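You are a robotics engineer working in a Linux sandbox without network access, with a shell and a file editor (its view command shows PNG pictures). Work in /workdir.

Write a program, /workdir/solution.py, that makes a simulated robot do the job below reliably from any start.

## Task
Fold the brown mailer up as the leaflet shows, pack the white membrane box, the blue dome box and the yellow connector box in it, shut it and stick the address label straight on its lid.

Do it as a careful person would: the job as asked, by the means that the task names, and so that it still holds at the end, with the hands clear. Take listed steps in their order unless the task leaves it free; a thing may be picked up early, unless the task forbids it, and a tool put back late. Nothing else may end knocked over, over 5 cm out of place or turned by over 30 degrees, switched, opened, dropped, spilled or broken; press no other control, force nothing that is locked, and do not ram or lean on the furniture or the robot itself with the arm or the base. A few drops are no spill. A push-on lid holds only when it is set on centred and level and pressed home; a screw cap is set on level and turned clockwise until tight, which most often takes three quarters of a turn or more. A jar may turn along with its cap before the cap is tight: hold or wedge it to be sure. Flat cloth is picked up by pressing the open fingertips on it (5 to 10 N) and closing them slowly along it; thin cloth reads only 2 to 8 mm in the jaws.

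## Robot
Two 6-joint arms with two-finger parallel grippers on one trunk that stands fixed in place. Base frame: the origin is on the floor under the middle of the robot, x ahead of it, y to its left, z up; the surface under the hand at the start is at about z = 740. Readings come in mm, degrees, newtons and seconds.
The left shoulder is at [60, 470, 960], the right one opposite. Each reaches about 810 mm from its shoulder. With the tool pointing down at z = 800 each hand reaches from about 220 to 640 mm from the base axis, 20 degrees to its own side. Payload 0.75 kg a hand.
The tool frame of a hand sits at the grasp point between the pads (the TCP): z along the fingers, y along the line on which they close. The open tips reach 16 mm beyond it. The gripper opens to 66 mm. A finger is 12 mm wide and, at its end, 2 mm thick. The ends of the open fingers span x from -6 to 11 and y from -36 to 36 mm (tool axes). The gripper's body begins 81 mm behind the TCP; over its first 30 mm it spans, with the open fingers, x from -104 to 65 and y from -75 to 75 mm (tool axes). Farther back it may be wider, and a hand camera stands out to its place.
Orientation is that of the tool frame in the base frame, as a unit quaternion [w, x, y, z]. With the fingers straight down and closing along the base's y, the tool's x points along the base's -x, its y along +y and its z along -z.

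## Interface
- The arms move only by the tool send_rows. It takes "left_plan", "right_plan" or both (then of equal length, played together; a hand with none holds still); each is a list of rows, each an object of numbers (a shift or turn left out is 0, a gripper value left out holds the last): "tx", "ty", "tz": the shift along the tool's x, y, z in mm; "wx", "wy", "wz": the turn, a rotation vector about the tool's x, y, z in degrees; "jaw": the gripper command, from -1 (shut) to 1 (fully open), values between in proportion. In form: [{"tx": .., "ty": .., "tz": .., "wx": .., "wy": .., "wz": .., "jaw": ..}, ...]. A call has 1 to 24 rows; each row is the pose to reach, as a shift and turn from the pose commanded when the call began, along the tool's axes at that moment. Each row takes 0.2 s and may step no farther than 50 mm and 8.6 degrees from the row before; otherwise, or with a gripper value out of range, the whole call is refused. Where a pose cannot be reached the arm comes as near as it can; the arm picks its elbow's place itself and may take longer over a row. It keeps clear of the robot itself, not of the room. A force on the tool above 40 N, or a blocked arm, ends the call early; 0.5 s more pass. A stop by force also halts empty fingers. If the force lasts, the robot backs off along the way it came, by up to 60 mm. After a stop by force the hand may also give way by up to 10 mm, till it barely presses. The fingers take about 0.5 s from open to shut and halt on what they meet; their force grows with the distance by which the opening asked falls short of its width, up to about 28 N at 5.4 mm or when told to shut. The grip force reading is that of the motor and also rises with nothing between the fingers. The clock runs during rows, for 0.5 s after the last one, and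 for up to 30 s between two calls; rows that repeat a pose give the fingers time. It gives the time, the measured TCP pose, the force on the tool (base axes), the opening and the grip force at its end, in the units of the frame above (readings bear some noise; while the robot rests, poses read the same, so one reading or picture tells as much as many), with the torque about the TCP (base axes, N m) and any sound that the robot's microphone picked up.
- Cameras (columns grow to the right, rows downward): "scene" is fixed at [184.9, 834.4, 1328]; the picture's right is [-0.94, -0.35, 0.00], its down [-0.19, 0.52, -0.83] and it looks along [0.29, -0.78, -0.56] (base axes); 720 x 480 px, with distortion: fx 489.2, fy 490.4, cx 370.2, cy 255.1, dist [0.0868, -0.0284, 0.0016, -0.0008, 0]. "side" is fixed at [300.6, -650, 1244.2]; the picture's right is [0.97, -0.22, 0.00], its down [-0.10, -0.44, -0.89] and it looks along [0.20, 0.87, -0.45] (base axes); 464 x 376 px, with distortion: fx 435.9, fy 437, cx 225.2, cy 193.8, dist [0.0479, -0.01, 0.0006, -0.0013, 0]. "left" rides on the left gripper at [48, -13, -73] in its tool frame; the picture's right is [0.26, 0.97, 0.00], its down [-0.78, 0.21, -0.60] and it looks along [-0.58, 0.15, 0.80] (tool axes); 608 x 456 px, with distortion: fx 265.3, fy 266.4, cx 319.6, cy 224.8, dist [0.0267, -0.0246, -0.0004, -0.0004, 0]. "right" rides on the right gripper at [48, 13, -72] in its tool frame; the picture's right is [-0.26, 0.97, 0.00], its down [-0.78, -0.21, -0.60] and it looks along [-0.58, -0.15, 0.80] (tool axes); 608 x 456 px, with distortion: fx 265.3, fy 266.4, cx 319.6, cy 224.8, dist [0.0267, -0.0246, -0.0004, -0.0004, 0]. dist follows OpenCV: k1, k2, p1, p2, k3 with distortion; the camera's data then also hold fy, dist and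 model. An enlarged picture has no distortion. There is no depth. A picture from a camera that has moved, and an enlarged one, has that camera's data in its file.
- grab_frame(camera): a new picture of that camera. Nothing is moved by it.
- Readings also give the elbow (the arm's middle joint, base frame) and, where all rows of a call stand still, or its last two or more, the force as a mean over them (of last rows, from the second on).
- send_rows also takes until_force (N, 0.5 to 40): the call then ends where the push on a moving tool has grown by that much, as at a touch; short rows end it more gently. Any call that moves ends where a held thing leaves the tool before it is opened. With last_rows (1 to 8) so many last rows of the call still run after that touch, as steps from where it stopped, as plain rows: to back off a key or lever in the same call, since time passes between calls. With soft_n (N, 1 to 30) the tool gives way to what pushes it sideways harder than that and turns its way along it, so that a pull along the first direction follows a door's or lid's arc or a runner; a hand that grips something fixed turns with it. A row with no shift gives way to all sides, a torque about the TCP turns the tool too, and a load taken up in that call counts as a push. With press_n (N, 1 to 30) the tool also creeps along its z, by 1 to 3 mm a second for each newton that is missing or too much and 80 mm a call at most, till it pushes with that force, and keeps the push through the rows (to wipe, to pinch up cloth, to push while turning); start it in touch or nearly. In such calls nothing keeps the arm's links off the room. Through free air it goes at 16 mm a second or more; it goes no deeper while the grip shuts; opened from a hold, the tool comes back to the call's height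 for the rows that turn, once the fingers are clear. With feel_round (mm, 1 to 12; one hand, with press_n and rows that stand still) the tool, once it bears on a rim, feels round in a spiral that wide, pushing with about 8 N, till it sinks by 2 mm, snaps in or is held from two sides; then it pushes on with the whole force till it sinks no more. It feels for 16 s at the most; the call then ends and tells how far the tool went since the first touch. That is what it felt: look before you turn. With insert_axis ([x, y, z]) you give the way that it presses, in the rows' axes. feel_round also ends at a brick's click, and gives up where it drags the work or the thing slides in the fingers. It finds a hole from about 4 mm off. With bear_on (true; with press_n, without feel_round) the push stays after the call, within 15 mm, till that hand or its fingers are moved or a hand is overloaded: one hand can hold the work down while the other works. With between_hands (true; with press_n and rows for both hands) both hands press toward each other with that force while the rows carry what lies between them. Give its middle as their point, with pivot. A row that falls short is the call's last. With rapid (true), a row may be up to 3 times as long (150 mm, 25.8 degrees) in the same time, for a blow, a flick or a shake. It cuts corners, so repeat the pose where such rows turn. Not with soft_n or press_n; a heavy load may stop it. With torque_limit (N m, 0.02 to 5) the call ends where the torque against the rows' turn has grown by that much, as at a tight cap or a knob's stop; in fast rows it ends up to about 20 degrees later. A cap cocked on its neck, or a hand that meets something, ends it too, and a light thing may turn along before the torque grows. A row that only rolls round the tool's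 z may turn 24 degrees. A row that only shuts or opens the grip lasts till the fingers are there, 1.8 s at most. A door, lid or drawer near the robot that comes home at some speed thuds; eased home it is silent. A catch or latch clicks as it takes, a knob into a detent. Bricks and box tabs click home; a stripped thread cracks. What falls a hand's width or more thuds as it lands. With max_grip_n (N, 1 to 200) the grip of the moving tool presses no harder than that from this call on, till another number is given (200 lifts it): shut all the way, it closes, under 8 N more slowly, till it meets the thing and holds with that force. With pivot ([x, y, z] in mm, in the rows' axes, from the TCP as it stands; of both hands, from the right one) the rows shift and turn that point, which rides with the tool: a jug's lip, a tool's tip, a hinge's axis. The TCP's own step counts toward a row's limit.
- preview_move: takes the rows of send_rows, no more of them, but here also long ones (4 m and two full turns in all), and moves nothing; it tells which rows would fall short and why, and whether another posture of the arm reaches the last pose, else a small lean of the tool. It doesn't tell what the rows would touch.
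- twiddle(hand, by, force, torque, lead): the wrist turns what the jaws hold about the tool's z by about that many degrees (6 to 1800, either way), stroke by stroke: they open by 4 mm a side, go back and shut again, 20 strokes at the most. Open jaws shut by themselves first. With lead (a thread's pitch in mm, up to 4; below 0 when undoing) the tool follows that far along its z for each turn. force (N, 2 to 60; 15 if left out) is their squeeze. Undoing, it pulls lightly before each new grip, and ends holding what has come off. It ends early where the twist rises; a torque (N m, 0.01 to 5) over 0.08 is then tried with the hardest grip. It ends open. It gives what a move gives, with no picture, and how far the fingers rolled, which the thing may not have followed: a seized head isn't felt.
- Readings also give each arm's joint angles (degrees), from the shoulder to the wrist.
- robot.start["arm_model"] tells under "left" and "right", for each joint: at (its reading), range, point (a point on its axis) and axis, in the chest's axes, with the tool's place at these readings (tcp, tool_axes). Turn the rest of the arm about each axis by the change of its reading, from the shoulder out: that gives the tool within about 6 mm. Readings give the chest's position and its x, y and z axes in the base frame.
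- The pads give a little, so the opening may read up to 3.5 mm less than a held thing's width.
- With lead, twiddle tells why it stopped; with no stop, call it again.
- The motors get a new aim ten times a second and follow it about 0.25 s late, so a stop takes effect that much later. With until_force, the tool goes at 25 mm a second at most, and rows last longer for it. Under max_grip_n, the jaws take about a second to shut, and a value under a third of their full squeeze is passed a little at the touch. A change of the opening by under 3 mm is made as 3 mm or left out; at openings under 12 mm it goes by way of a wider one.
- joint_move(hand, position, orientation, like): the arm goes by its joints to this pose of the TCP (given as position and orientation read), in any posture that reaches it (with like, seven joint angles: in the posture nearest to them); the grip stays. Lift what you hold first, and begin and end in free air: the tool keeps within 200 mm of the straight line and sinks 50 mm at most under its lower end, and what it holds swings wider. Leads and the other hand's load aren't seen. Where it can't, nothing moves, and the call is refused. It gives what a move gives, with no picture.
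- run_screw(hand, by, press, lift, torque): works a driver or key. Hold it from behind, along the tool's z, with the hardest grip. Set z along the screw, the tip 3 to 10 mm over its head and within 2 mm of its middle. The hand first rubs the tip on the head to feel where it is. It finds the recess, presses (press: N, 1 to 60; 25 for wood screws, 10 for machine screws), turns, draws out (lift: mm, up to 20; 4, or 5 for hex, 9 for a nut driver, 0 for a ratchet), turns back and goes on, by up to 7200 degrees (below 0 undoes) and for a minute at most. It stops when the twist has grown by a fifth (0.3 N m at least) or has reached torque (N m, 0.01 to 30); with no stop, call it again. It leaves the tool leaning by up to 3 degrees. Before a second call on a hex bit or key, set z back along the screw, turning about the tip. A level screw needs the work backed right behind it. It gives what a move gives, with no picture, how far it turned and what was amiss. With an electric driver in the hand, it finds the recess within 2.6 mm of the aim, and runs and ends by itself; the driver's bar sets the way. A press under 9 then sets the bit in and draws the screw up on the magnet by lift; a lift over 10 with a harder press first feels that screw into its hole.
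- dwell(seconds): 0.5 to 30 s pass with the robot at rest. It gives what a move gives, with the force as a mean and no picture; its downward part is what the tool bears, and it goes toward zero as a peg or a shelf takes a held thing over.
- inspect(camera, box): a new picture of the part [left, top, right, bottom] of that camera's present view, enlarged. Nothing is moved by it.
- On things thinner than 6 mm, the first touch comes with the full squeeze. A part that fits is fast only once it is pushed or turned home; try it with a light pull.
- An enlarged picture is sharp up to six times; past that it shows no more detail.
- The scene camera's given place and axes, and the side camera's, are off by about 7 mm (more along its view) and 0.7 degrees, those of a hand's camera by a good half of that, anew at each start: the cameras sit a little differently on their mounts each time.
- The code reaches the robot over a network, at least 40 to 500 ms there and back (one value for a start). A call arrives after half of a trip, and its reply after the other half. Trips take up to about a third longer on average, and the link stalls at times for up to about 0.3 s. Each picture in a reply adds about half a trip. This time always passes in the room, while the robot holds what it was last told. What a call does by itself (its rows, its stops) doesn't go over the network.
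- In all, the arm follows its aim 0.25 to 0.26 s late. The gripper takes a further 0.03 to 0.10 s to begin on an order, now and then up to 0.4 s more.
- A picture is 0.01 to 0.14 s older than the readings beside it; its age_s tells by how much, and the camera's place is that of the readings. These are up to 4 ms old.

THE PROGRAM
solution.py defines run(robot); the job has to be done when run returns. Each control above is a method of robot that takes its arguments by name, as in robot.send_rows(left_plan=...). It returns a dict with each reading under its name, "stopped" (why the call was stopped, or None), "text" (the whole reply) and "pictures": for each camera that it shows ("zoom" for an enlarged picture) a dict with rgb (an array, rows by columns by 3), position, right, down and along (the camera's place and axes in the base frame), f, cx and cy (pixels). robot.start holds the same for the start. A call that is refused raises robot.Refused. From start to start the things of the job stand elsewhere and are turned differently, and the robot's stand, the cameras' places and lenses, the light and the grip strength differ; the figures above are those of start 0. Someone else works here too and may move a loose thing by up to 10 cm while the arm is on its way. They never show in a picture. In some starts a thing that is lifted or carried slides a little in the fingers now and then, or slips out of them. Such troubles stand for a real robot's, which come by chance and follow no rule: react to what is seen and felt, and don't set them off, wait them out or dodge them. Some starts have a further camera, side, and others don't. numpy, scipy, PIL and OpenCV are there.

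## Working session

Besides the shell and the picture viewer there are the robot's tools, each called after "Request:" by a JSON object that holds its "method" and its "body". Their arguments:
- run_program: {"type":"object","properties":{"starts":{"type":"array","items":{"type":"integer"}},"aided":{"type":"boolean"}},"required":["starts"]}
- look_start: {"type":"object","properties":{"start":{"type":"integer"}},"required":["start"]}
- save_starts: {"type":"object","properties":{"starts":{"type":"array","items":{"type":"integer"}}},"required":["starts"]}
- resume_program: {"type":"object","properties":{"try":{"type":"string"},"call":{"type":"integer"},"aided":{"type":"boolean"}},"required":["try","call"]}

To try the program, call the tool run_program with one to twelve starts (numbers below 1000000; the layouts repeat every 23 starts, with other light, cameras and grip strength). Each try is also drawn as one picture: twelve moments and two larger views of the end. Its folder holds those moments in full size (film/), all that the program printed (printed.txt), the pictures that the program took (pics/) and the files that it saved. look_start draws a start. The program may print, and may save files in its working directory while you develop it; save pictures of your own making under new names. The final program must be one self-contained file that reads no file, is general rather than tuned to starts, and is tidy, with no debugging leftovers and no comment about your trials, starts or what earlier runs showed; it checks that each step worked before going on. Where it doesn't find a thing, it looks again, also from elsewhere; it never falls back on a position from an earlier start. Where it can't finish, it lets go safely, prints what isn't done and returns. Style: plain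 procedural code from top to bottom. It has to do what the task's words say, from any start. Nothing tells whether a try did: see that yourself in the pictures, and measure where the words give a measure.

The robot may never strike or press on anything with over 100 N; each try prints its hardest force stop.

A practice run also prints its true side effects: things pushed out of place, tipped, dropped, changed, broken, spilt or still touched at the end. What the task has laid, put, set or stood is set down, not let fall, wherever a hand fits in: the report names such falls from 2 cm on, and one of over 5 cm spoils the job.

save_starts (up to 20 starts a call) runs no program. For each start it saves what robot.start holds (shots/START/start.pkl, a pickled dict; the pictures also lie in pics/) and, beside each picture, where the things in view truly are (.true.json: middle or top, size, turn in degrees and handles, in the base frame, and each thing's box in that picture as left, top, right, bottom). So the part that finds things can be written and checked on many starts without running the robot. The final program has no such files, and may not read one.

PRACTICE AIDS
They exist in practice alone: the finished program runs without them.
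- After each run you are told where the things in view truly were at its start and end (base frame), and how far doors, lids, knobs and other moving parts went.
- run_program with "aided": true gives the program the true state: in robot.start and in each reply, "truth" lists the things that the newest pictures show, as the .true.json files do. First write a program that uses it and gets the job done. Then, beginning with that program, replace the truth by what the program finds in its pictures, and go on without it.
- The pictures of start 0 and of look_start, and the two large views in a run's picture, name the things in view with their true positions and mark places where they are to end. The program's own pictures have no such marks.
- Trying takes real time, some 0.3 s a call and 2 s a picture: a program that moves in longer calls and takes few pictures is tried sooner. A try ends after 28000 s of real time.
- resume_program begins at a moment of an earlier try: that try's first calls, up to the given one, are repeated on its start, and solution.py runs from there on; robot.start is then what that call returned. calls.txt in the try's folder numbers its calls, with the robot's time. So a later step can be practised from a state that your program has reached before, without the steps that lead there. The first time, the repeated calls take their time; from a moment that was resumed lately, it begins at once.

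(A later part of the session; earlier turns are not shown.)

```bash
cd /workdir; cat > dev/s.sh <<'P'
# summary of the last (or given) run: troubles, lost looks, last step
cd /workdir; n=${1:-$(ls runs | tail -1 | cut -d_ -f1)}; for d in runs/${n}_*; do echo "## ${d#runs/} $(grep '^==' $d/out.txt | tail -1 | cut -c4-) / $(tail -1 $d/out.txt)"; grep -E "TROUBLE|LOST|FAIL|GAVE" $d/out.txt | cut -c1-150 | head -${2:-7}; done
P
bash dev/s.sh
```

```text
## 104_start1 shut the lid #568 739s cpu 31 / end #651 874s cpu 90
#603 TROUBLE the lid springs open shut:1472
#627 TROUBLE left hand out of reach, approached as far as the arm can shut:1453
#643 carry_out:1582 LOST 0.19/106 was -75.4,182.2,81.0 is -75.4,182.2,81.0 back=91+1 front=89+1 lbe=~84 lfe=~152 li=~86 lo=~91 lt=~86 lw=~94 lid=90-10
#647 carry_out:1582 LOST 0.23/137 was -131.4,193.2,59.0 is -131.4,193.2,59.0 back=91+1 front=89+1 lbe=~84 lfe=~152 li=~86 lo=~91 lt=~86 lw=~94 lid=90-
#651 carry_out:1582 LOST 0.27/146 was 10.6,194.2,105.0 is 10.6,194.2,105.0 back=91+1 front=89+1 lbe=~84 lfe=~152 li=~86 lo=~91 lt=~86 lw=~94 lid=90-10
#651 TROUBLE the mailer is nowhere to be seen look_afresh:727
FAIL RuntimeError('time limit') carry_out:1586 clear_:133
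## 104_start10 fold the back wall up #209 277s cpu 16 / end #269 354s cpu 23
#215 TROUBLE left hand out of reach, approached as far as the arm can back_wall:1060 seize:979 prise:961 stay:755
#235 TROUBLE left hand out of reach, approached as far as the arm can back_wall:1060 seize:979 prise:959
#257 TROUBLE left hand out of reach, approached as far as the arm can back_wall:1060 seize:979 prise:961 stay:755
GAVE UP
## 104_start11 stick the label on #638 866s cpu 36 / end #643 875s cpu 36
#196 TROUBLE left hand out of reach, approached as far as the arm can back_wall:1060 seize:979 prise:961 stay:755
#218 TROUBLE left hand out of reach, approached as far as the arm can back_wall:1060 seize:979 prise:961 stay:755
#643 TROUBLE right hand out of reach, approached as far as the arm can stick_label:1506 take_label:1489
FAIL RuntimeError('time limit') carry_out:1586 clear_:133
## 104_start13 fold the back wall up #170 265s cpu 13 / end #230 356s cpu 20
#176 TROUBLE left hand out of reach, approached as far as the arm can back_wall:1060 seize:979 prise:961 stay:755
#197 TROUBLE left hand out of reach, approached as far as the arm can back_wall:1060 seize:979 prise:960
#218 TROUBLE left hand out of reach, approached as far as the arm can back_wall:1060 seize:979 prise:960
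GAVE UP
## 104_start14 raise its edges #129 151s cpu 11 / end #233 304s cpu 41
#179 prise:952 LOST 0.09/24 was -3.6,-1.9,-0.3 is -3.6,-1.9,-0.3 front=26-9
#179 TROUBLE the mailer is not where it should be raise_edges:1042 seize:979 prise:952 look:715
#193 carry_out:1582 LOST 0.16/93 was 0.4,-176.9,-23.3 is 0.4,-176.9,-23.3 front=26-9 li=41+1 ri=~37
#197 carry_out:1582 LOST 0.19/104 was -76.6,-159.9,1.7 is -76.6,-159.9,1.7 front=26-9 li=41+1 ri=~37
#201 carry_out:1582 LOST 0.14/56 was 75.4,-162.9,-48.3 is 75.4,-162.9,-48.3 front=26-9 li=41+1 ri=~37
#201 TROUBLE the mailer is nowhere to be seen look_afresh:727
#215 carry_out:1582 LOST 0.17/99 was 0.4,-176.9,-23.3 is 0.4,-176.9,-23.3 front=26-9 li=41+1 ri=~37
## 104_start15 fold the back wall up #255 352s cpu 18 / end #310 427s cpu 25
#63 approach:823 yellow box LOST 0.26 0.00/0 548,436,-124 150.0,70.0,86.0
#259 TROUBLE left hand out of reach, approached as far as the arm can back_wall:1060 seize:980
#279 TROUBLE left hand out of reach, approached as far as the arm can back_wall:1060 seize:980
#298 TROUBLE left hand out of reach, approached as far as the arm can back_wall:1060 seize:980
GAVE UP
## 104_start17 fold the back wall up #233 399s cpu 16 / end #290 493s cpu 23
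#237 TROUBLE left hand out of reach, approached as far as the arm can back_wall:1060 seize:980
#258 TROUBLE left hand out of reach, approached as far as the arm can back_wall:1060 seize:981
#278 TROUBLE left hand out of reach, approached as far as the arm can back_wall:1060 seize:980
GAVE UP
## 104_start2 stick the label on #613 784s cpu 40 / end #663 841s cpu 41
#279 front_wall:1119 LOST 0.00/0 was 1.9,-1.8,0.9 is 1.9,-1.8,0.9 back=89+8 front=82+6
#279 TROUBLE the mailer is not where it should be fold_ears:1179 steady_for:1142 front_wall:1119 look:715
## 104_start3 fold the back wall up #190 232s cpu 14 / end #249 301s cpu 22
#194 TROUBLE left hand out of reach, approached as far as the arm can back_wall:1060 seize:979 prise:959
#216 TROUBLE left hand out of reach, approached as far as the arm can back_wall:1060 seize:979 prise:959
#237 TROUBLE stopped in row 1 (left hand): the arm was blocked; the commanded pose  back_wall:1060 seize:979 prise:959
GAVE UP
## 104_start4 fold the back wall up #279 361s cpu 41 / end #336 432s cpu 48
#187 prise:952 LOST 0.27/61 was -4.1,0.4,-0.2 is -4.1,0.4,-0.2 front=15-17
#187 TROUBLE the mailer is not where it should be raise_edges:1042 seize:979 prise:952 look:715
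#201 carry_out:1582 LOST 0.22/123 was 11.9,-177.6,-30.2 is 11.9,-177.6,-30.2 front=15-17 li=40-0 ri=~51
#205 carry_out:1582 LOST 0.20/114 was -68.1,-164.6,-5.2 is -68.1,-164.6,-5.2 front=15-17 li=40-0 ri=~51
#209 carry_out:1582 LOST 0.12/56 was 85.9,-155.6,-55.2 is 85.9,-155.6,-55.2 front=15-17 li=40-0 ri=~51
#209 TROUBLE the mailer is nowhere to be seen look_afresh:727
#223 carry_out:1582 LOST 0.23/132 was 5.9,-178.6,-30.2 is 5.9,-178.6,-30.2 front=15-17 li=40-0 ri=~51
## 104_start7 stick the label on #618 928s cpu 38 / end #624 938s cpu 39
#285 front_wall:1119 LOST 0.00/0 was 3.2,-1.6,0.4 is 3.2,-1.6,0.4 back=93+5 front=81+7
#285 TROUBLE the mailer is not where it should be fold_ears:1179 steady_for:1142 front_wall:1119 look:715
#624 TROUBLE right hand out of reach, approached as far as the arm can stick_label:1506 take_label:1489
FAIL RuntimeError('time limit') carry_out:1586 clear_:133
## 104_start9 stick the label on #648 804s cpu 41 / end #698 861s cpu 42
#169 TROUBLE stopped in row 1 (left hand): the force on the tool passed its limit a lay_ready:1027 seize:984
#314 front_wall:1119 LOST 0.00/0 was 0.8,-3.7,0.1 is 0.8,-3.7,0.1 front=81+7
#314 TROUBLE the mailer is not where it should be fold_ears:1179 steady_for:1142 front_wall:1119 look:715
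```

```bash
cd /workdir; ls; cat solution.py; cat dev/make.sh; wc -l src/*.py; cat src/1_arm.py
```

```text
__pycache__
dev
main.py
pics
runs
shots
solution.py
src
start0
tmp
import sys
sys.path.insert(0,'/workdir/dev')
from harness import *
def run(robot):
    H['limit']=850
    go(robot)
cd /workdir; python3 - <<'P'
import glob
open('main.py','w').write('\n\n\n'.join(open(f).read().strip('\n') for f in sorted(glob.glob('src/[0-9]*.py')))+'\n')
P
  281 src/1_arm.py
  444 src/2_sight.py
  867 src/3_job.py
 1592 total
"""Fold the brown mailer, pack the three boxes in it, shut it and stick the label on.

Lengths are in mm, angles in degrees and forces in N. A pose is a 4 x 4 matrix; a hand's
pose is that of the point between its finger ends. The mailer's frame lies under the
middle of its base, with x to the right and y toward the lid.
"""
import itertools
import re
from contextlib import suppress

import cv2
import numpy as np
from scipy.spatial.transform import Rotation

LEFT, RIGHT = HANDS = ('left', 'right')
OTHER = {LEFT: RIGHT, RIGHT: LEFT}
SIDE = {LEFT: -1, RIGHT: 1}
TABLE = 740
S = {}  # all that is known of the robot and the things


class Trouble(Exception):
    """A step did not work."""


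# ---------------------------------------------------------------- geometry

inv, norm = np.linalg.inv, np.linalg.norm


def cos(a):
    return np.cos(np.radians(a))


def sin(a):
    return np.sin(np.radians(a))


def wrap(a, period=360):
    return (a + period / 2) % period - period / 2


def unit(v):
    return np.asarray(v, float) / norm(v)


def heading(v):
    return np.degrees(np.arctan2(v[1], v[0]))


def toward(a):
    return np.array([cos(a), sin(a), 0])


def rot(x=0, y=0, z=0):
    """The rotation with this rotation vector."""
    return cv2.Rodrigues(np.radians([float(x), y, z]))[0]


def turn_of(R):
    return Rotation.from_matrix(R[:3, :3]).as_rotvec(degrees=True)


def pose(p=(0, 0, 0), R=np.eye(3)):
    T = np.eye(4)
    T[:3, :3], T[:3, 3] = R, p
    return T


def flat(x, y, yaw, z=TABLE):
    return pose((x, y, z), rot(z=yaw))


def apply(T, p):
    return np.asarray(p, float) @ T[:3, :3].T + T[:3, 3]


def up(T, z):
    return pose((0, 0, z)) @ T


def back(T, d):
    return T @ pose((0, 0, -d))


def mix(A, B, f):
    return pose(A[:3, 3] + f * (B - A)[:3, 3], A[:3, :3] @ rot(*f * turn_of(inv(A) @ B)))


def tool(h, p, body, jaw, aside=0):
    """A pose with the hand's body and its jaws along these directions, and p so far aside along the jaws.

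    All is written for the right hand and is mirrored in x for the left one.
    """
    z = -unit(body)
    y = unit(jaw - z * (z @ jaw))
    T = pose(p - aside * y, np.c_[np.cross(y, z), y, z])
    return T if h == RIGHT else np.diag([-1, 1, 1, 1]) @ T @ np.diag([1, -1, 1, 1])


# ---------------------------------------------------------------- the arms

SHOULDER = {LEFT: np.array([60., 470, 960]), RIGHT: np.array([60., -470, 960])}
UPPER_ARM = np.array([59.55, 0, 300])
CRANK = heading(UPPER_ARM[::-2])
FOREARM, WRIST = 300, 199.8
TIP = pose((4, 0, 16.5))  # from the TCP
FRICTION = np.array([.12, .75, .52, .25, .3, .15])  # by which the joints trail
STIFFNESS = np.array([62, 231, 244, 89, 124, 20])  # N m per radian


def links(h, q):
    """The frames of the upper arm, the forearm and the TCP."""
    s = SIDE[h]
    upper = pose(SHOULDER[h], rot(z=s * q[0]) @ rot(y=q[1]))
    fore = upper @ pose(UPPER_ARM, rot(y=q[2] - 90))
    wrist = fore @ pose((FOREARM, 0, 0), rot(x=s * q[3]) @ rot(y=q[4]) @ rot(x=s * q[5]))
    return upper, fore, wrist @ pose((WRIST, 0, 0), rot(y=90))


def forward(h, q):
    return links(h, q)[2] @ TIP


def reach(h, T):
    """From the shoulder to the wrist."""
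    return apply(T @ inv(TIP), (0, 0, -WRIST)) - SHOULDER[h]


def inverse(h, T, near=np.zeros(6)):
    w, a, b = reach(h, T), norm(UPPER_ARM), FOREARM
    d = min(norm(w), a + b - 1e-6)
    at_shoulder = np.degrees(np.arccos((a * a + d * d - b * b) / (2 * a * d)))
    at_elbow = np.degrees(np.arccos((a * a + b * b - d * d) / (2 * a * b)))
    shoulder = heading((w[2], norm(w[:2]))) - at_shoulder - CRANK
    elbow = 180 - at_elbow + CRANK
    R = (rot(z=heading(w)) @ rot(y=shoulder + elbow - 90)).T @ T[:3, :3] @ rot(y=-90)
    q = np.r_[heading(w), shoulder, elbow, Rotation.from_matrix(R).as_euler('XYX', degrees=True)]
    q[[0, 3, 5]] *= SIDE[h]
    return near + wrap(q - near)


def give(h, q, force):
    """How far the joints yield to a force at the finger ends."""
    p = forward(h, q)[:3, 3]
    levers = np.array([forward(h, q + d)[:3, 3] - p for d in np.eye(6) * .01]) / np.radians(10)
    return np.degrees(levers @ force / STIFFNESS)


def sag(h, q):
    """How far the joints yield to the arm's own weight."""
    upper, fore = sin(q[1] + CRANK), sin(q[1] + q[2])
    return np.r_[0, .75 * upper + .55 * fore, .6 * fore, give(h, q, (0, 0, -3))[3:5], 0]


def joints(h):
    w, x, y, z = S['reply'][h + '_orientation']
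    T = pose(S['reply'][h + '_position'], Rotation.from_quat((x, y, z, w)).as_matrix())
    return inverse(h, T @ TIP, np.delete(S['reply'][h + '_joint angles'], 2))


def opening(h):
    return S['reply'][h + '_gripper_width']


def tip(h):
    """Where the hand truly is."""
    return forward(h, joints(h) + S['offset'][h])


def anchor(h):
    """Command the hand's goal outright, so that its commanded pose is known."""
    q = inverse(h, S['goal'][h], joints(h)) - S['offset'][h]
    C = forward(h, q - sag(h, q)) @ inv(TIP)
    x, y, z, w = Rotation.from_matrix(C[:3, :3]).as_quat().tolist()
    with suppress(S['robot'].Refused):
        S['reply'] = S['robot'].joint_move(hand=h, position=C[:3, 3].tolist(), orientation=[w, x, y, z],
                                           like=np.insert(q, 2, 0).tolist())
        S['command'][h] = C
        S['adrift'].discard(h)


def span(A, B, shift, turn):
    return max(norm((B - A)[:3, 3]) / shift, norm(turn_of(inv(A) @ B)) / turn)


def commands(h, path, push, ramp):
    """TCP commands that take the soft arm along the path while its push grows to the given one."""
    before, S['push'][h] = S['push'][h], push
    last, found = joints(h), []
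    if norm(before) > 5:
        last = inverse(h, S['goal'][h], last) - S['offset'][h]
    for k, T in enumerate(path, 1):
        q = inverse(h, T, last) - S['offset'][h]
        S['way'][h] = np.clip(S['way'][h] * (norm(push) <= 5) + (q - last) / .12, -1, 1)
        force = before + (push - before) * min(k / ramp, 1)
        found.append(forward(h, q - sag(h, q) + FRICTION * S['way'][h] + give(h, q, force)) @ inv(TIP))
        last = q
    S['goal'][h] = path[-1]
    return found


def send(**arguments):
    """Send rows, and tell why they were not played out, if so."""
    try:
        reply = S['reply'] = S['robot'].send_rows(**arguments)
    except S['robot'].Refused as refusal:
        return str(refusal)
    return reply['stopped'] or next((key for key in reply if 'out of reach' in key), None)


def play(paths, jaws, pushes, jolts=0, **options):
    """Send each hand along its path, a pose a row; its opening and push go evenly to the given ones."""
    n = max(map(len, paths.values()))
    pushes = {h: np.array(pushes.get(h, S['push'][h]), float) for h in paths}
    total = n + any(norm(push) > 5 for push in pushes.values())
    plans = {h: commands(h, path + path[-1:] * (total - len(path)), pushes[h], n) for h, path in paths.items()}
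    widths = {h: np.interp(np.arange(total) + 1, [0, n], [opening(h), jaws[h]]) for h in jaws}
    for first in range(0, total, 24):
        rows, rapid = {}, False
        for h, plan in plans.items():
            start = inv(S['command'][h])
            rows[h + '_plan'] = []
            for k, C in enumerate(plan[first:first + 24], first):
                step = np.r_[(start @ C)[:3, 3], turn_of(start @ C)]
                row = dict(zip(('tx', 'ty', 'tz', 'wx', 'wy', 'wz'), step.tolist()))
                if h in jaws:
                    row['jaw'] = float(np.clip(widths[h][k] / 33 - 1, -1, 1))
                rows[h + '_plan'].append(row)
                rapid |= bool(span(S['command'][h], C, 49, 8.5) > 1)
                S['command'][h] = C
        why = send(**rows, **options, rapid=rapid)
        if not why:
            continue
        for h in HANDS:
            S['command'][h] = forward(h, joints(h) - sag(h, joints(h))) @ inv(TIP)
            S['adrift'].add(h)
        # Card that folds between the jaws reads as a lost hold, and card that slips off them as a blow.
        near = all(norm((S['goal'][h] - tip(h))[:, 3]) < 35 for h in paths)
        jolt = 'force' in why and (near or total > n) and jolts < 2
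        if jolt or 'held thing' in why:
            at = re.search(r'row (\d+)', why)
            done = first + (int(at.group(1)) - 1 if at else 23)
            rest = {h: paths[h][done:] or paths[h][-1:] if h in paths else [S['goal'][h]] for h in HANDS}
            return play(rest, jaws, {h: (1 - .15 * jolt) * push for h, push in pushes.items()}, jolts + jolt)
        for h in HANDS:
            S['goal'][h], S['push'][h] = tip(h), np.zeros(3)
        raise Trouble(why)


def line(h, goals, speed=200, turn=60):
    """Poses, one a row, that lead through the goals at the given speeds."""
    goals = [S['goal'][h]] + goals
    times = np.cumsum([0] + [span(A, B, speed, turn) + 1e-6 for A, B in zip(goals, goals[1:])])
    n = int(np.ceil(times[-1] / .2))
    places = np.interp(np.arange(1, n + 1) / n * times[-1], times, np.arange(len(goals))) - 1e-9
    return [mix(goals[int(a)], goals[int(a) + 1], a % 1) for a in places]


def step(h, path, jaw=None, push=None, grip=None):
    """Play a path with one hand."""
    play({h: path}, {} if jaw is None else {h: jaw}, {} if push is None else {h: push},
         **({'max_grip_n': grip} if grip else {}))


def move(h, *goals, speed=200, turn=60, **how):
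    step(h, line(h, list(goals), speed, turn), **how)


def swing(h, T, *then, **how):
    """Go through free air to a pose that may be turned far, the way round that the wrist allows."""
    if h in S['adrift']:
        anchor(h)
    A = S['goal'][h]
    a, b = inverse(h, A, joints(h)), inverse(h, T)
    way = [pose((A + f * (T - A))[:3, 3], forward(h, a + f * (b - a))[:3, :3]) for f in np.arange(1, 13) / 12]
    move(h, *way, *then, speed=250, turn=100, **how)


def wait(seconds):
    S['reply'] = S['robot'].dwell(seconds=seconds)
```

```bash
cd /workdir; cat src/2_sight.py
```

```text
# ---------------------------------------------------------------- the things

def mirrored(outline):
    return [(-x, y) for x, y in outline[::-1]]


def mailer_panels():
    """Each panel's parent, a point on its crease, the crease's axis and its outline in the flat blank."""
    middle = {
        'base': (None, 0, [(93.2, -48.5), (93.2, 48.5)]),
        'front': ('base', -48.5, [(2, -86.5), (8, -90), (11, -97.5), (89.8, -97.5), (89.8, -48.5)]),
        'back': ('base', 48.5, [(89.8, 48.5), (89.8, 97.5)]),
        'lid': ('back', 97.5, [(82, 97.5), (82, 191)]),
        'tuck': ('lid', 191, [(77, 191), (77, 211), (76, 217), (72, 225), (64, 231), (57, 232.6)])}
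    sides = {
        'front ear': ('front', 89.8, [(89.8, -95.5), (108.5, -94.5), (133.5, -79.5), (133.5, -55.5),
                                      (130, -51), (89.8, -51)]),
        'back ear': ('back', 89.8, [(89.8, 51), (130, 51), (133.5, 55.5), (133.5, 78.5), (108.5, 94), (89.8, 95)]),
        'wing': ('lid', 82, [(82, 100), (88, 101), (94, 104), (103, 112), (113, 126), (121, 139.5),
                             (121, 169.5), (82, 183.5)]),
        'outer': ('base', 93.2, [(93.2, -49.7), (142.2, -49.7), (142.2, 49.7), (93.2, 49.7)]),
        'top': ('outer', 142.2, [(142.2, -45.7), (149, -45.7), (149, 45.7), (142.2, 45.7)]),
        'inner': ('top', 149, [(149, -45.7), (195, -42.7), (195, -10), (198, -8), (198, 8), (195, 10),
                               (195, 42.7), (149, 45.7)])}
    panels = {name: (parent, (0, y, 1.5), (np.sign(y), 0), half + mirrored(half))
              for name, (parent, y, half) in middle.items()}
    for (name, (parent, x, outline)), h in itertools.product(sides.items(), HANDS):
        panels[f'{h} {name}'] = (parent if parent in middle else f'{h} {parent}', (SIDE[h] * x, 0, 1.5),
                                 (0, -SIDE[h]), outline if h == RIGHT else mirrored(outline))
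    return panels


def shape(panels, thickness, colour, gap):
    """A model: its panels, and points along their rims with the way out and the panel's number."""
    rim = []
    for number, (_, _, _, outline) in enumerate(panels.values()):
        for a, b in zip(np.array(outline, float), np.roll(outline, -1, 0)):
            n = max(round(norm(b - a) / gap), 1)
            dx, dy = unit(b - a)
            rim += [(*(a + (b - a) * (k + .5) / n), 0, dy, -dx, 0, number) for k in range(n)]
    rim = np.array(rim)
    return dict(panels=panels, thickness=thickness, colour=colour,
                rim=rim[:, :3], out=rim[:, 3:6], part=rim[:, 6].astype(int))


def block(length, width, height, colour):
    half = [(length / 2, -width / 2), (length / 2, width / 2)]
    return dict(shape({'base': (None, None, None, half + mirrored(half))}, height, colour, 2.5),
                length=length, width=width)


MAILER, LABEL = 'mailer', 'label'
BLUE, YELLOW, WHITE = BOXES = ('blue box', 'yellow box', 'white box')
SHAPES = {MAILER: shape(mailer_panels(), 3, 'brown', 5), LABEL: block(76, 44, .3, 'white'),
          BLUE: block(62, 36, 16, 'blue'), YELLOW: block(56, 30, 16, 'yellow'), WHITE: block(100, 56, 16, 'white')}


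def frames(angles, name=MAILER):
    """The frame of each panel with the creases folded by these angles."""
    found = {}
    for panel, (parent, point, axis, _) in SHAPES[name]['panels'].items():
        found[panel] = np.eye(4)
        if parent:
            R = rot(*np.multiply(axis, angles.get(panel, 0)))
            found[panel] = found[parent] @ pose(point - R @ point, R)
    return found


# ---------------------------------------------------------------- sight

def corners(*sides):
    return np.array(list(itertools.product(*sides)), float)


FINGER = np.r_[corners((-4, 13), (-3, 5), (20,)), corners((-22, 31), (-1, 30), (-45, -72))]
GRIPPER = [corners((-30, 30), (-80, 80), (-72, -100)), corners((-120, -35), (-28, 28), (-90, -140)),
           corners((-42, 35), (-35, 35), (-96, -235))]
PLAY = .7  # pixels by which the play in the joints shifts a view
CELL = 4  # of the map of the table
MAP = np.stack(np.meshgrid(np.arange(120, 780, CELL), np.arange(-520, 600, CELL)), -1).astype(float)


def eye(view):
    """The pose of the camera that took a view."""
    h = view['hand']
    return forward(h, view['joints'] + S['offset'][h]) @ S['camera'][h] @ nudged(S['mount'][h])


def nudged(x):
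    return pose(x[:3], rot(*x[3:6]))


def pixels(view, points):
    """Where points, given in the camera's frame, show in a view."""
    depth = np.maximum(points[..., 2:], 1)
    return np.clip(points[..., :2] / depth * view['focus'] + view['centre'], -9999, 9999)


def sample(image, at, outside=0):
    at = at.astype(np.float32)
    return cv2.remap(image, at[..., 0], at[..., 1], cv2.INTER_LINEAR, borderValue=outside).reshape(at.shape[:-1])


def cover(view, solids):
    """The pixels that convex solids cover, given by their corners in the camera's frame."""
    mask = np.zeros(view['log'].shape[:2], np.float32)
    for points in solids:
        near = points[:, 2] < 8
        if near.all():
            continue
        a, b = points[near][:, None], points[~near][None]
        cuts = a + (b - a) * (8 - a[..., 2:]) / (b - a)[..., 2:]
        shown = pixels(view, np.r_[points[~near], cuts.reshape(-1, 3)])
        cv2.fillConvexPoly(mask, cv2.convexHull(np.int32(shown * 16)), 1, shift=4)
    return mask


def stated(shot):
    """The pose that a picture gives for its camera."""
    return pose(shot['position'], Rotation.from_matrix(np.c_[shot['right'], shot['down'], shot['along']]).as_matrix())


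def snap(h):
    """A view from a hand's camera, with the pixels that the robot itself hides."""
    shot = S['robot'].grab_frame(camera=h)['pictures'][h]
    focus, centre = (shot['f'], shot.get('fy', shot['f'])), (shot['cx'], shot['cy'])
    K = np.array([[focus[0], 0, centre[0]], [0, focus[1], centre[1]], [0, 0, 1]])
    rgb = cv2.undistort(np.float32(shot['rgb']), K, np.array(shot.get('dist', np.zeros(5)), float))
    view = dict(hand=h, joints=inverse(h, stated(shot) @ inv(S['camera'][h]), joints(h)),
                focus=focus, centre=centre, log=np.log(cv2.GaussianBlur(rgb, (0, 0), .7) + 10))
    solids = []
    for g in HANDS:
        upper, fore, tcp = (inv(eye(view)) @ T for T in links(g, joints(g) + S['offset'][g]))
        solids += [apply(tcp, (FINGER + (0, opening(g) / 2, 0)) * (1, s, 1)) for s in (-1, 1)]
        if g != h:
            solids += [apply(tcp, part) for part in GRIPPER + [corners((20, 72), (-28, 28), (-66, -100))]]
            solids += [apply(fore, corners((-40, 340), (-40, 40), (-30, 30))),
                       apply(upper, corners((-40, 90), (-45, 45), (-130, 330)))]
    view['hidden'] = cover(view, solids)
    view['hidden'][:4] = view['hidden'][-4:] = view['hidden'][:, :4] = view['hidden'][:, -4:] = 1
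    return view


def tint(view, colour):
    """For each pixel, above 0 where it has the colour and about -1 on the bare table."""
    if colour not in view:
        r, g, b = np.moveaxis(view['log'] - S['grey'][view['hand']], -1, 0)
        warm, green, light = r - b, g - (r + b) / 2, (r + g + b) / 3
        if colour == 'brown':
            score = np.minimum(warm, .75) / .3 - 1 - 12 * np.maximum(green - .16, 0)
        elif colour == 'yellow':
            score = np.minimum(green / .15, warm / .42) - 1
        elif colour == 'blue':
            score = np.minimum(b - g, g - r) / .11 - 1
        elif colour == 'white':
            score = light / .2 - 1 - 10 * np.maximum(np.hypot(warm - .1, 2 * green) - .2, 0)
            score = cv2.morphologyEx(score, cv2.MORPH_CLOSE, np.ones((5, 5)))  # closes the print
        else:
            grey = np.maximum(np.hypot(warm, 2 * green) / .18, abs(light) / .4)
            mat = np.maximum(np.hypot(warm + .42, 2 * green - .52) / .25, abs(light + .2) / .4)
            score = 1 - np.minimum(grey, mat)
        view[colour] = np.clip(score, -1.2, 1.5).astype(np.float32)
    return view[colour]


def chart(views, image_of, z):
    """A map of the level z: the mean of what the views show there, and 0 where none does."""
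    total, count = 0, 0
    for view in views:
        at = pixels(view, apply(inv(eye(view)), np.dstack([MAP, np.full(MAP.shape[:2], z)])))
        seen = sample(view['hidden'], at, 1) == 0
        total, count = total + seen * sample(image_of(view), at), count + seen
    return np.float32(total / np.maximum(count, 1))


def balance(view):
    """Learn how the bare table looks in a camera."""
    shades = np.dstack([chart([view], lambda v: v['log'][..., k].copy(), TABLE) for k in range(3)])
    shades = shades[(abs(MAP - (450, 0)) < (160, 420)).all(-1)]
    shades = shades[(shades.min(1) > 3.9) & (np.ptp(shades, axis=1) < .33)]
    if len(shades) < 200:
        raise Trouble('the table is not in view')
    S['grey'][view['hand']] = np.median(shades, 0)


def around(T, radius):
    return norm(MAP - T[:2, 3], axis=-1) < radius


def search(views, name, z, cells, yaws):
    """The pose, of those given, at which a thing's outline best matches the views, and how well (up to 1)."""
    model = SHAPES[name]
    image = chart(views, lambda view: np.clip(2 * tint(view, model['colour']), -1, 1), z + model['thickness'])
    outlines = [np.array(panel[3], float) for panel in model['panels'].values()]
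    size = int(max(norm(o, axis=1).max() for o in outlines) / CELL) + 4
    best = (None, -99)
    for yaw in yaws:
        inside = np.zeros((2 * size + 1,) * 2, np.float32)
        for outline in outlines:
            cv2.fillPoly(inside, [np.int32((outline @ rot(z=yaw)[:2, :2].T / CELL + size) * 16)], 1, shift=4)
        ring = cv2.dilate(inside, np.ones((5, 5))) - inside
        score = cv2.filter2D(image, -1, inside / inside.sum() - ring / ring.sum(), borderType=cv2.BORDER_CONSTANT)
        _, top, _, (i, j) = cv2.minMaxLoc(np.where(cells, score / 2, -9))
        if top > best[1]:
            best = (flat(*MAP[j, i], yaw, z), top)
    return best


def match(view, name, T, angles, leeway):
    """Pair the points of a thing's silhouette with the nearest edges of its colour in a view.

    Gives the points, their panels, the edges' pixels and normals, and how many points were in view.
    """
    model = SHAPES[name]
    placed = inv(eye(view)) @ T @ np.array(list(frames(angles, name).values()))
    mask = cover(view, [apply(F, [(x, y, z) for x, y in panel[3] for z in (0, model['thickness'])])
                        for F, panel in zip(placed, model['panels'].values())])
    F, points = placed[model['part']], model['rim'].copy()
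    to_eye = inv(placed)[model['part'], :3, 3] - points
    points[:, 2] = model['thickness'] * ((to_eye[:, 2] > 0) != ((to_eye * model['out']).sum(1) > 0))
    there = np.einsum('nij,nj->ni', F[:, :3, :3], points) + F[:, :3, 3]
    at = pixels(view, there)
    along = pixels(view, there + np.einsum('nij,nj->ni', F[:, :3, :3], np.cross((0, 0, .1), model['out']))) - at
    normal = along[:, ::-1] * (-1, 1) * np.sign(to_eye[:, 2:]) / (norm(along, axis=1, keepdims=True) + 1e-9)
    probes = at[:, None] + np.array([-3, 2, 4])[:, None] * normal[:, None]
    shown = (there[:, 2] > 20) & ~sample(view['hidden'], probes, 1).any(1) & (sample(mask, probes)[:, 1:] < .5).all(1)
    if name == WHITE:  # its sides are as grey as the table
        shown &= points[:, 2] > 0
    steps = np.arange(-leeway - 2, leeway + 2.1, .5)
    rays = at[:, None] + steps[:, None] * normal[:, None]
    shade = np.where(sample(view['hidden'], rays, 1) > 0, np.nan, sample(tint(view, model['colour']), rays))
    drop = np.nan_to_num((shade[:, :-6] - shade[:, 6:]) * (shade[:, :-6] > -.3) * (shade[:, 6:] < .3))
    steps = steps[3:-3]
    peak = (np.minimum(drop, 1.2) + .1 * drop - .5 * abs(steps) / leeway).argmax(1)
    drop *= abs(steps - steps[peak][:, None]) < 4
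    weight = np.maximum(drop - .6 * drop.max(1, keepdims=True), 0)
    edge = at + normal * (weight @ steps / (weight.sum(1) + 1e-9))[:, None]
    good = shown & (drop.max(1) > .7)
    return points[good], model['part'][good], edge[good], normal[good], shown.sum()


def misses(view, pairs, placed, shift=0):
    """By how many pixels paired points miss their edges, with the panels in these frames."""
    points, part, edge, normal, _ = pairs
    F = (inv(eye(view)) @ placed)[part]
    at = pixels(view, np.einsum('nij,nj->ni', F[:, :3, :3], points) + F[:, :3, 3])
    return ((at + shift - edge) * normal).sum(1) + S['bloom'][view['hand']]


def improve(miss_of, x, spread, scale):
    """A robust Gauss-Newton step on numbers expected within their spread of 0, and the doubt left in each."""
    miss = miss_of(x)
    J = np.array([miss_of(x + d) - miss for d in np.diag(spread) / 1000]).T * 1000
    change = np.zeros(len(x))
    for _ in range(6):
        weight = 1 / (scale ** 2 + (miss + J @ change) ** 2)
        doubt = inv(J.T * weight @ J + np.eye(len(x)))
        change = -doubt @ (J.T * weight @ miss + x / spread)
    return x + change * spread, np.sqrt(np.diag(doubt)) * spread


def fit(views, name, T, angles, spread, loose, leeways=(24, 16, 10, 6, 4, 3)):
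    """Refine a thing's pose, and the angles of its loose creases, from its silhouette in the views."""
    spread = np.r_[spread, list(loose.values()), [PLAY] * 2 * len(views)]
    x = np.zeros(len(spread))

    def state(x):
        return T @ nudged(x), {**angles, **{n: angles.get(n, 0) + d for n, d in zip(loose, x[6:])}}

    def miss_of(x):
        there, folded = state(x)
        placed = there @ np.array(list(frames(folded, name).values()))
        shifts = x[6 + len(loose):].reshape(-1, 2)
        return np.concatenate([misses(view, p, placed, shift) for view, p, shift in zip(views, pairs, shifts)])

    for leeway in leeways:
        pairs = [match(view, name, *state(x), leeway) for view in views]
        x, doubt = improve(miss_of, x, spread, leeway / 4)
    hits = (abs(miss_of(x)) < 2).sum()
    return dict(pose=state(x)[0], angles=state(x)[1], pairs=pairs, hits=hits,
                share=hits / (sum(p[4] for p in pairs) + 1), doubt=dict(zip([*'xyzuvw', *loose], doubt)))


# ---------------------------------------------------------------- calibration

PIVOT = pose((0, 37, 0))  # the middle of the flat blank


def vantage(h, target, bearing, distance, height):
    """A pose within reach from which a hand's camera looks at a point, past the fingers."""
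    inward = unit((SHOULDER[h] - target) * (1, 1, 0))
    bearing += heading(inward)
    level = pose(R=rot(z=bearing) @ rot(x=180))
    aim = (level @ S['camera'][h])[:3, :3] @ (0, -sin(12), cos(12))
    for pull in range(0, 500, 20):
        place = distance * toward(bearing) + pull * inward + (0, 0, height)
        axis = np.cross(aim, -unit(place))
        R = rot(*unit(axis) * np.degrees(np.arcsin(norm(axis)))) @ level[:3, :3]
        T = pose(target + place - R @ S['camera'][h][:3, 3], R)
        if norm(reach(h, T)) < 560:
            break
    return T


def overhead(h, x=290, y=230, turn=0):
    return pose((x, -SIDE[h] * y, 1050), rot(z=SIDE[h] * turn) @ rot(y=180))


def survey(attempt=0):
    """Views of the whole table, from other places at each attempt."""
    views = []
    for x, y, turn in ((410, 380, 0), (430, 160, 45), (280, 230, 0)):
        for h in sorted(HANDS, key=lambda h: SIDE[h] * S['goal'][h][1, 3]):
            swing(h, overhead(h, x - 10 * attempt, y + 40 * attempt, turn + 12 * attempt), jaw=66)
        views += [snap(h) for h in HANDS]
    return views


def blank_in(view):
    """The flat blank as a single view shows it, free in all six ways."""
    T, _ = search([view], MAILER, TABLE, around(S[MAILER], 70), heading(S[MAILER][:, 0]) + np.arange(-18, 19, 6))
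    return fit([view], MAILER, T, {}, (30, 30, 15, 4, 4, 8), {}, (30, 24, 16, 10, 6, 4, 3, 3))


def finger_ends(view, inset=0):
    """Where the near corners of the open fingers' ends should show in a view."""
    h = view['hand']
    ends = corners((4.7 - inset,), (-33.3 - inset, 33.3 + inset), (-inset,))
    return pixels(view, apply(inv(S['camera'][h] @ nudged(S['mount'][h])), ends))


def finger_pixels(views):
    """Where those corners show in a hand's views: the fingers are all that is dark in every one."""
    found = []
    light = np.exp(np.percentile([view['log'][..., 1] for view in views], 70, axis=0)).astype(np.float32)
    for end, root in zip(finger_ends(views[0]), finger_ends(views[0], 4)):
        patch = end + np.stack(np.meshgrid(*[np.arange(-26, 26, .25)] * 2), -1)
        shade = sample(light, patch)
        dark = patch[shade < np.mean(np.percentile(shade, (3, 70)))]
        found.append(dark[np.argmax(dark @ (end - root))])
    return np.array(found)


def adjust(views):
    """Find the offsets of the joints and the cameras with which all views of the blank agree; tell whether they do."""
    def miss_of(x):
        for h, part in zip(HANDS, (x[:13], x[13:26])):
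            S['offset'][h], S['mount'][h], S['bloom'][h] = np.split(part, (6, 12))
        S[MAILER] = start @ flat(*x[26:], 0)
        placed = np.array([S[MAILER]] * len(SHAPES[MAILER]['panels']))
        return np.concatenate([misses(view, pairs, placed) for view, pairs in seen] +
                              [np.repeat(finger_ends(view) - ends, 40) for view, ends in fingers])

    fingers = [(own[0], finger_pixels(own)) for h in HANDS for own in [[v for v in views if v['hand'] == h]]]
    seen = [(view, found['pairs'][0]) for view, found in zip(views, map(blank_in, views))
            if found['share'] > .7 and found['hits'] > 40]
    if min(sum(view['hand'] == h for view, _ in seen) for h in HANDS) < 5:
        return False
    spread = np.r_[[1, .6, .6, 2, 2, 3, 3, 3, 5, .4, .4, .4, 1] * 2, 40, 40, 8]
    start, x = S[MAILER], np.zeros(len(spread))
    for scale in (30, 10, 3, 2, 2):
        x, _ = improve(miss_of, x, spread, scale)
    return np.mean(abs(miss_of(x)) < 3) > .9


def calibrate():
    """Find the blank and look at it from all sides with both hands."""
    for attempt in range(4):
        views = survey(attempt)
        for view in views[-2:]:
            balance(view)
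        S[MAILER], score = search(views, MAILER, TABLE, True, range(0, 360, 6))
        if score < .3:
            continue
        for h in HANDS:
            for place in ((0, 200, 330), (70, 140, 205), (130, 20, 280), (0, 0, 230),
                          (-130, 20, 280), (-70, 140, 205), (0, 220, 200)):
                swing(h, vantage(h, (S[MAILER] @ PIVOT)[:3, 3], *place))
                views.append(snap(h))
            swing(h, overhead(h))
        if adjust(views):
            return views
    raise Trouble('the views of the mailer do not agree')


# ---------------------------------------------------------------- keeping track

def level(T, z):
    return flat(*T[:2, 3], heading(T[:, 0]), z)


def locate(name, views, z, near=None):
    """Find a box or the label at a level; tell whether it is there."""
    cells = MAP[..., 1] < -60 if name == LABEL else ~around(S[LABEL], 100)
    T, score = search(views, name, z, cells if near is None else around(near, 130), range(-180, 0, 4))
    found = fit(views, name, T, {}, (10, 10, .5, .3, .3, 8), {}, (10, 6, 4, 3))
    if score < .4 or found['share'] < .4 or found['hits'] < 20:
        return False
    S[name] = level(found['pose'], z)
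    return True


def find(name, z):
    if not any(locate(name, survey(attempt), z) for attempt in range(3)):
        raise Trouble(f'the {name} is nowhere to be seen')


def track(views, guesses):
    """Update the mailer's pose and creases from the views; each guess names creases that may stand otherwise."""
    def attempt(T, guess, leeways=(24, 16, 10, 6, 4, 3)):
        found = fit(views, MAILER, T, {**S['angles'], **guess}, (20, 20, .5, .3, .3, 6), loose, leeways)
        return dict(found, score=found['share'] * (found['hits'] > 30) - .02 * bool(guess))

    def best(attempts):
        return max(attempts, key=lambda found: found['score'])

    loose = {name: 25 if any(name in guess for guess in guesses) else 5 for name in S['angles']}
    found = best(attempt(S[MAILER], guess) for guess in ({}, *guesses))
    if found['score'] < .65:
        shifts = corners((-70, 0, 70), (-70, 0, 70), (-12, 12))
        moved = best(attempt(S[MAILER] @ flat(*shift, 0), {}, (50, 40, 30, 20, 10, 5)) for shift in shifts)
        found = best(attempt(level(moved['pose'], TABLE), guess) for guess in ({}, *guesses))
    if found['score'] < .65:
        return False
    S[MAILER], S['angles'] = level(found['pose'], TABLE), found['angles']
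    return True


def look(*guesses):
    """See where the mailer lies and how far its creases are folded."""
    if not track([snap(h) for h in HANDS], guesses):
        raise Trouble('the mailer is not where it should be')


def look_afresh():
    """Find the mailer from high above, however its creases may stand."""
    guesses = [{name: angle} for name in S['angles'] for angle in (0, 45, 90)]
    for bearing in (0, 25, -25):
        for h in HANDS:
            swing(h, vantage(h, S[MAILER][:3, 3], SIDE[h] * (25 + bearing), 250, 380), jaw=66)
        views = [snap(h) for h in HANDS]
        if track(views, guesses) and track(views, guesses):
            return
    raise Trouble('the mailer is nowhere to be seen')
```

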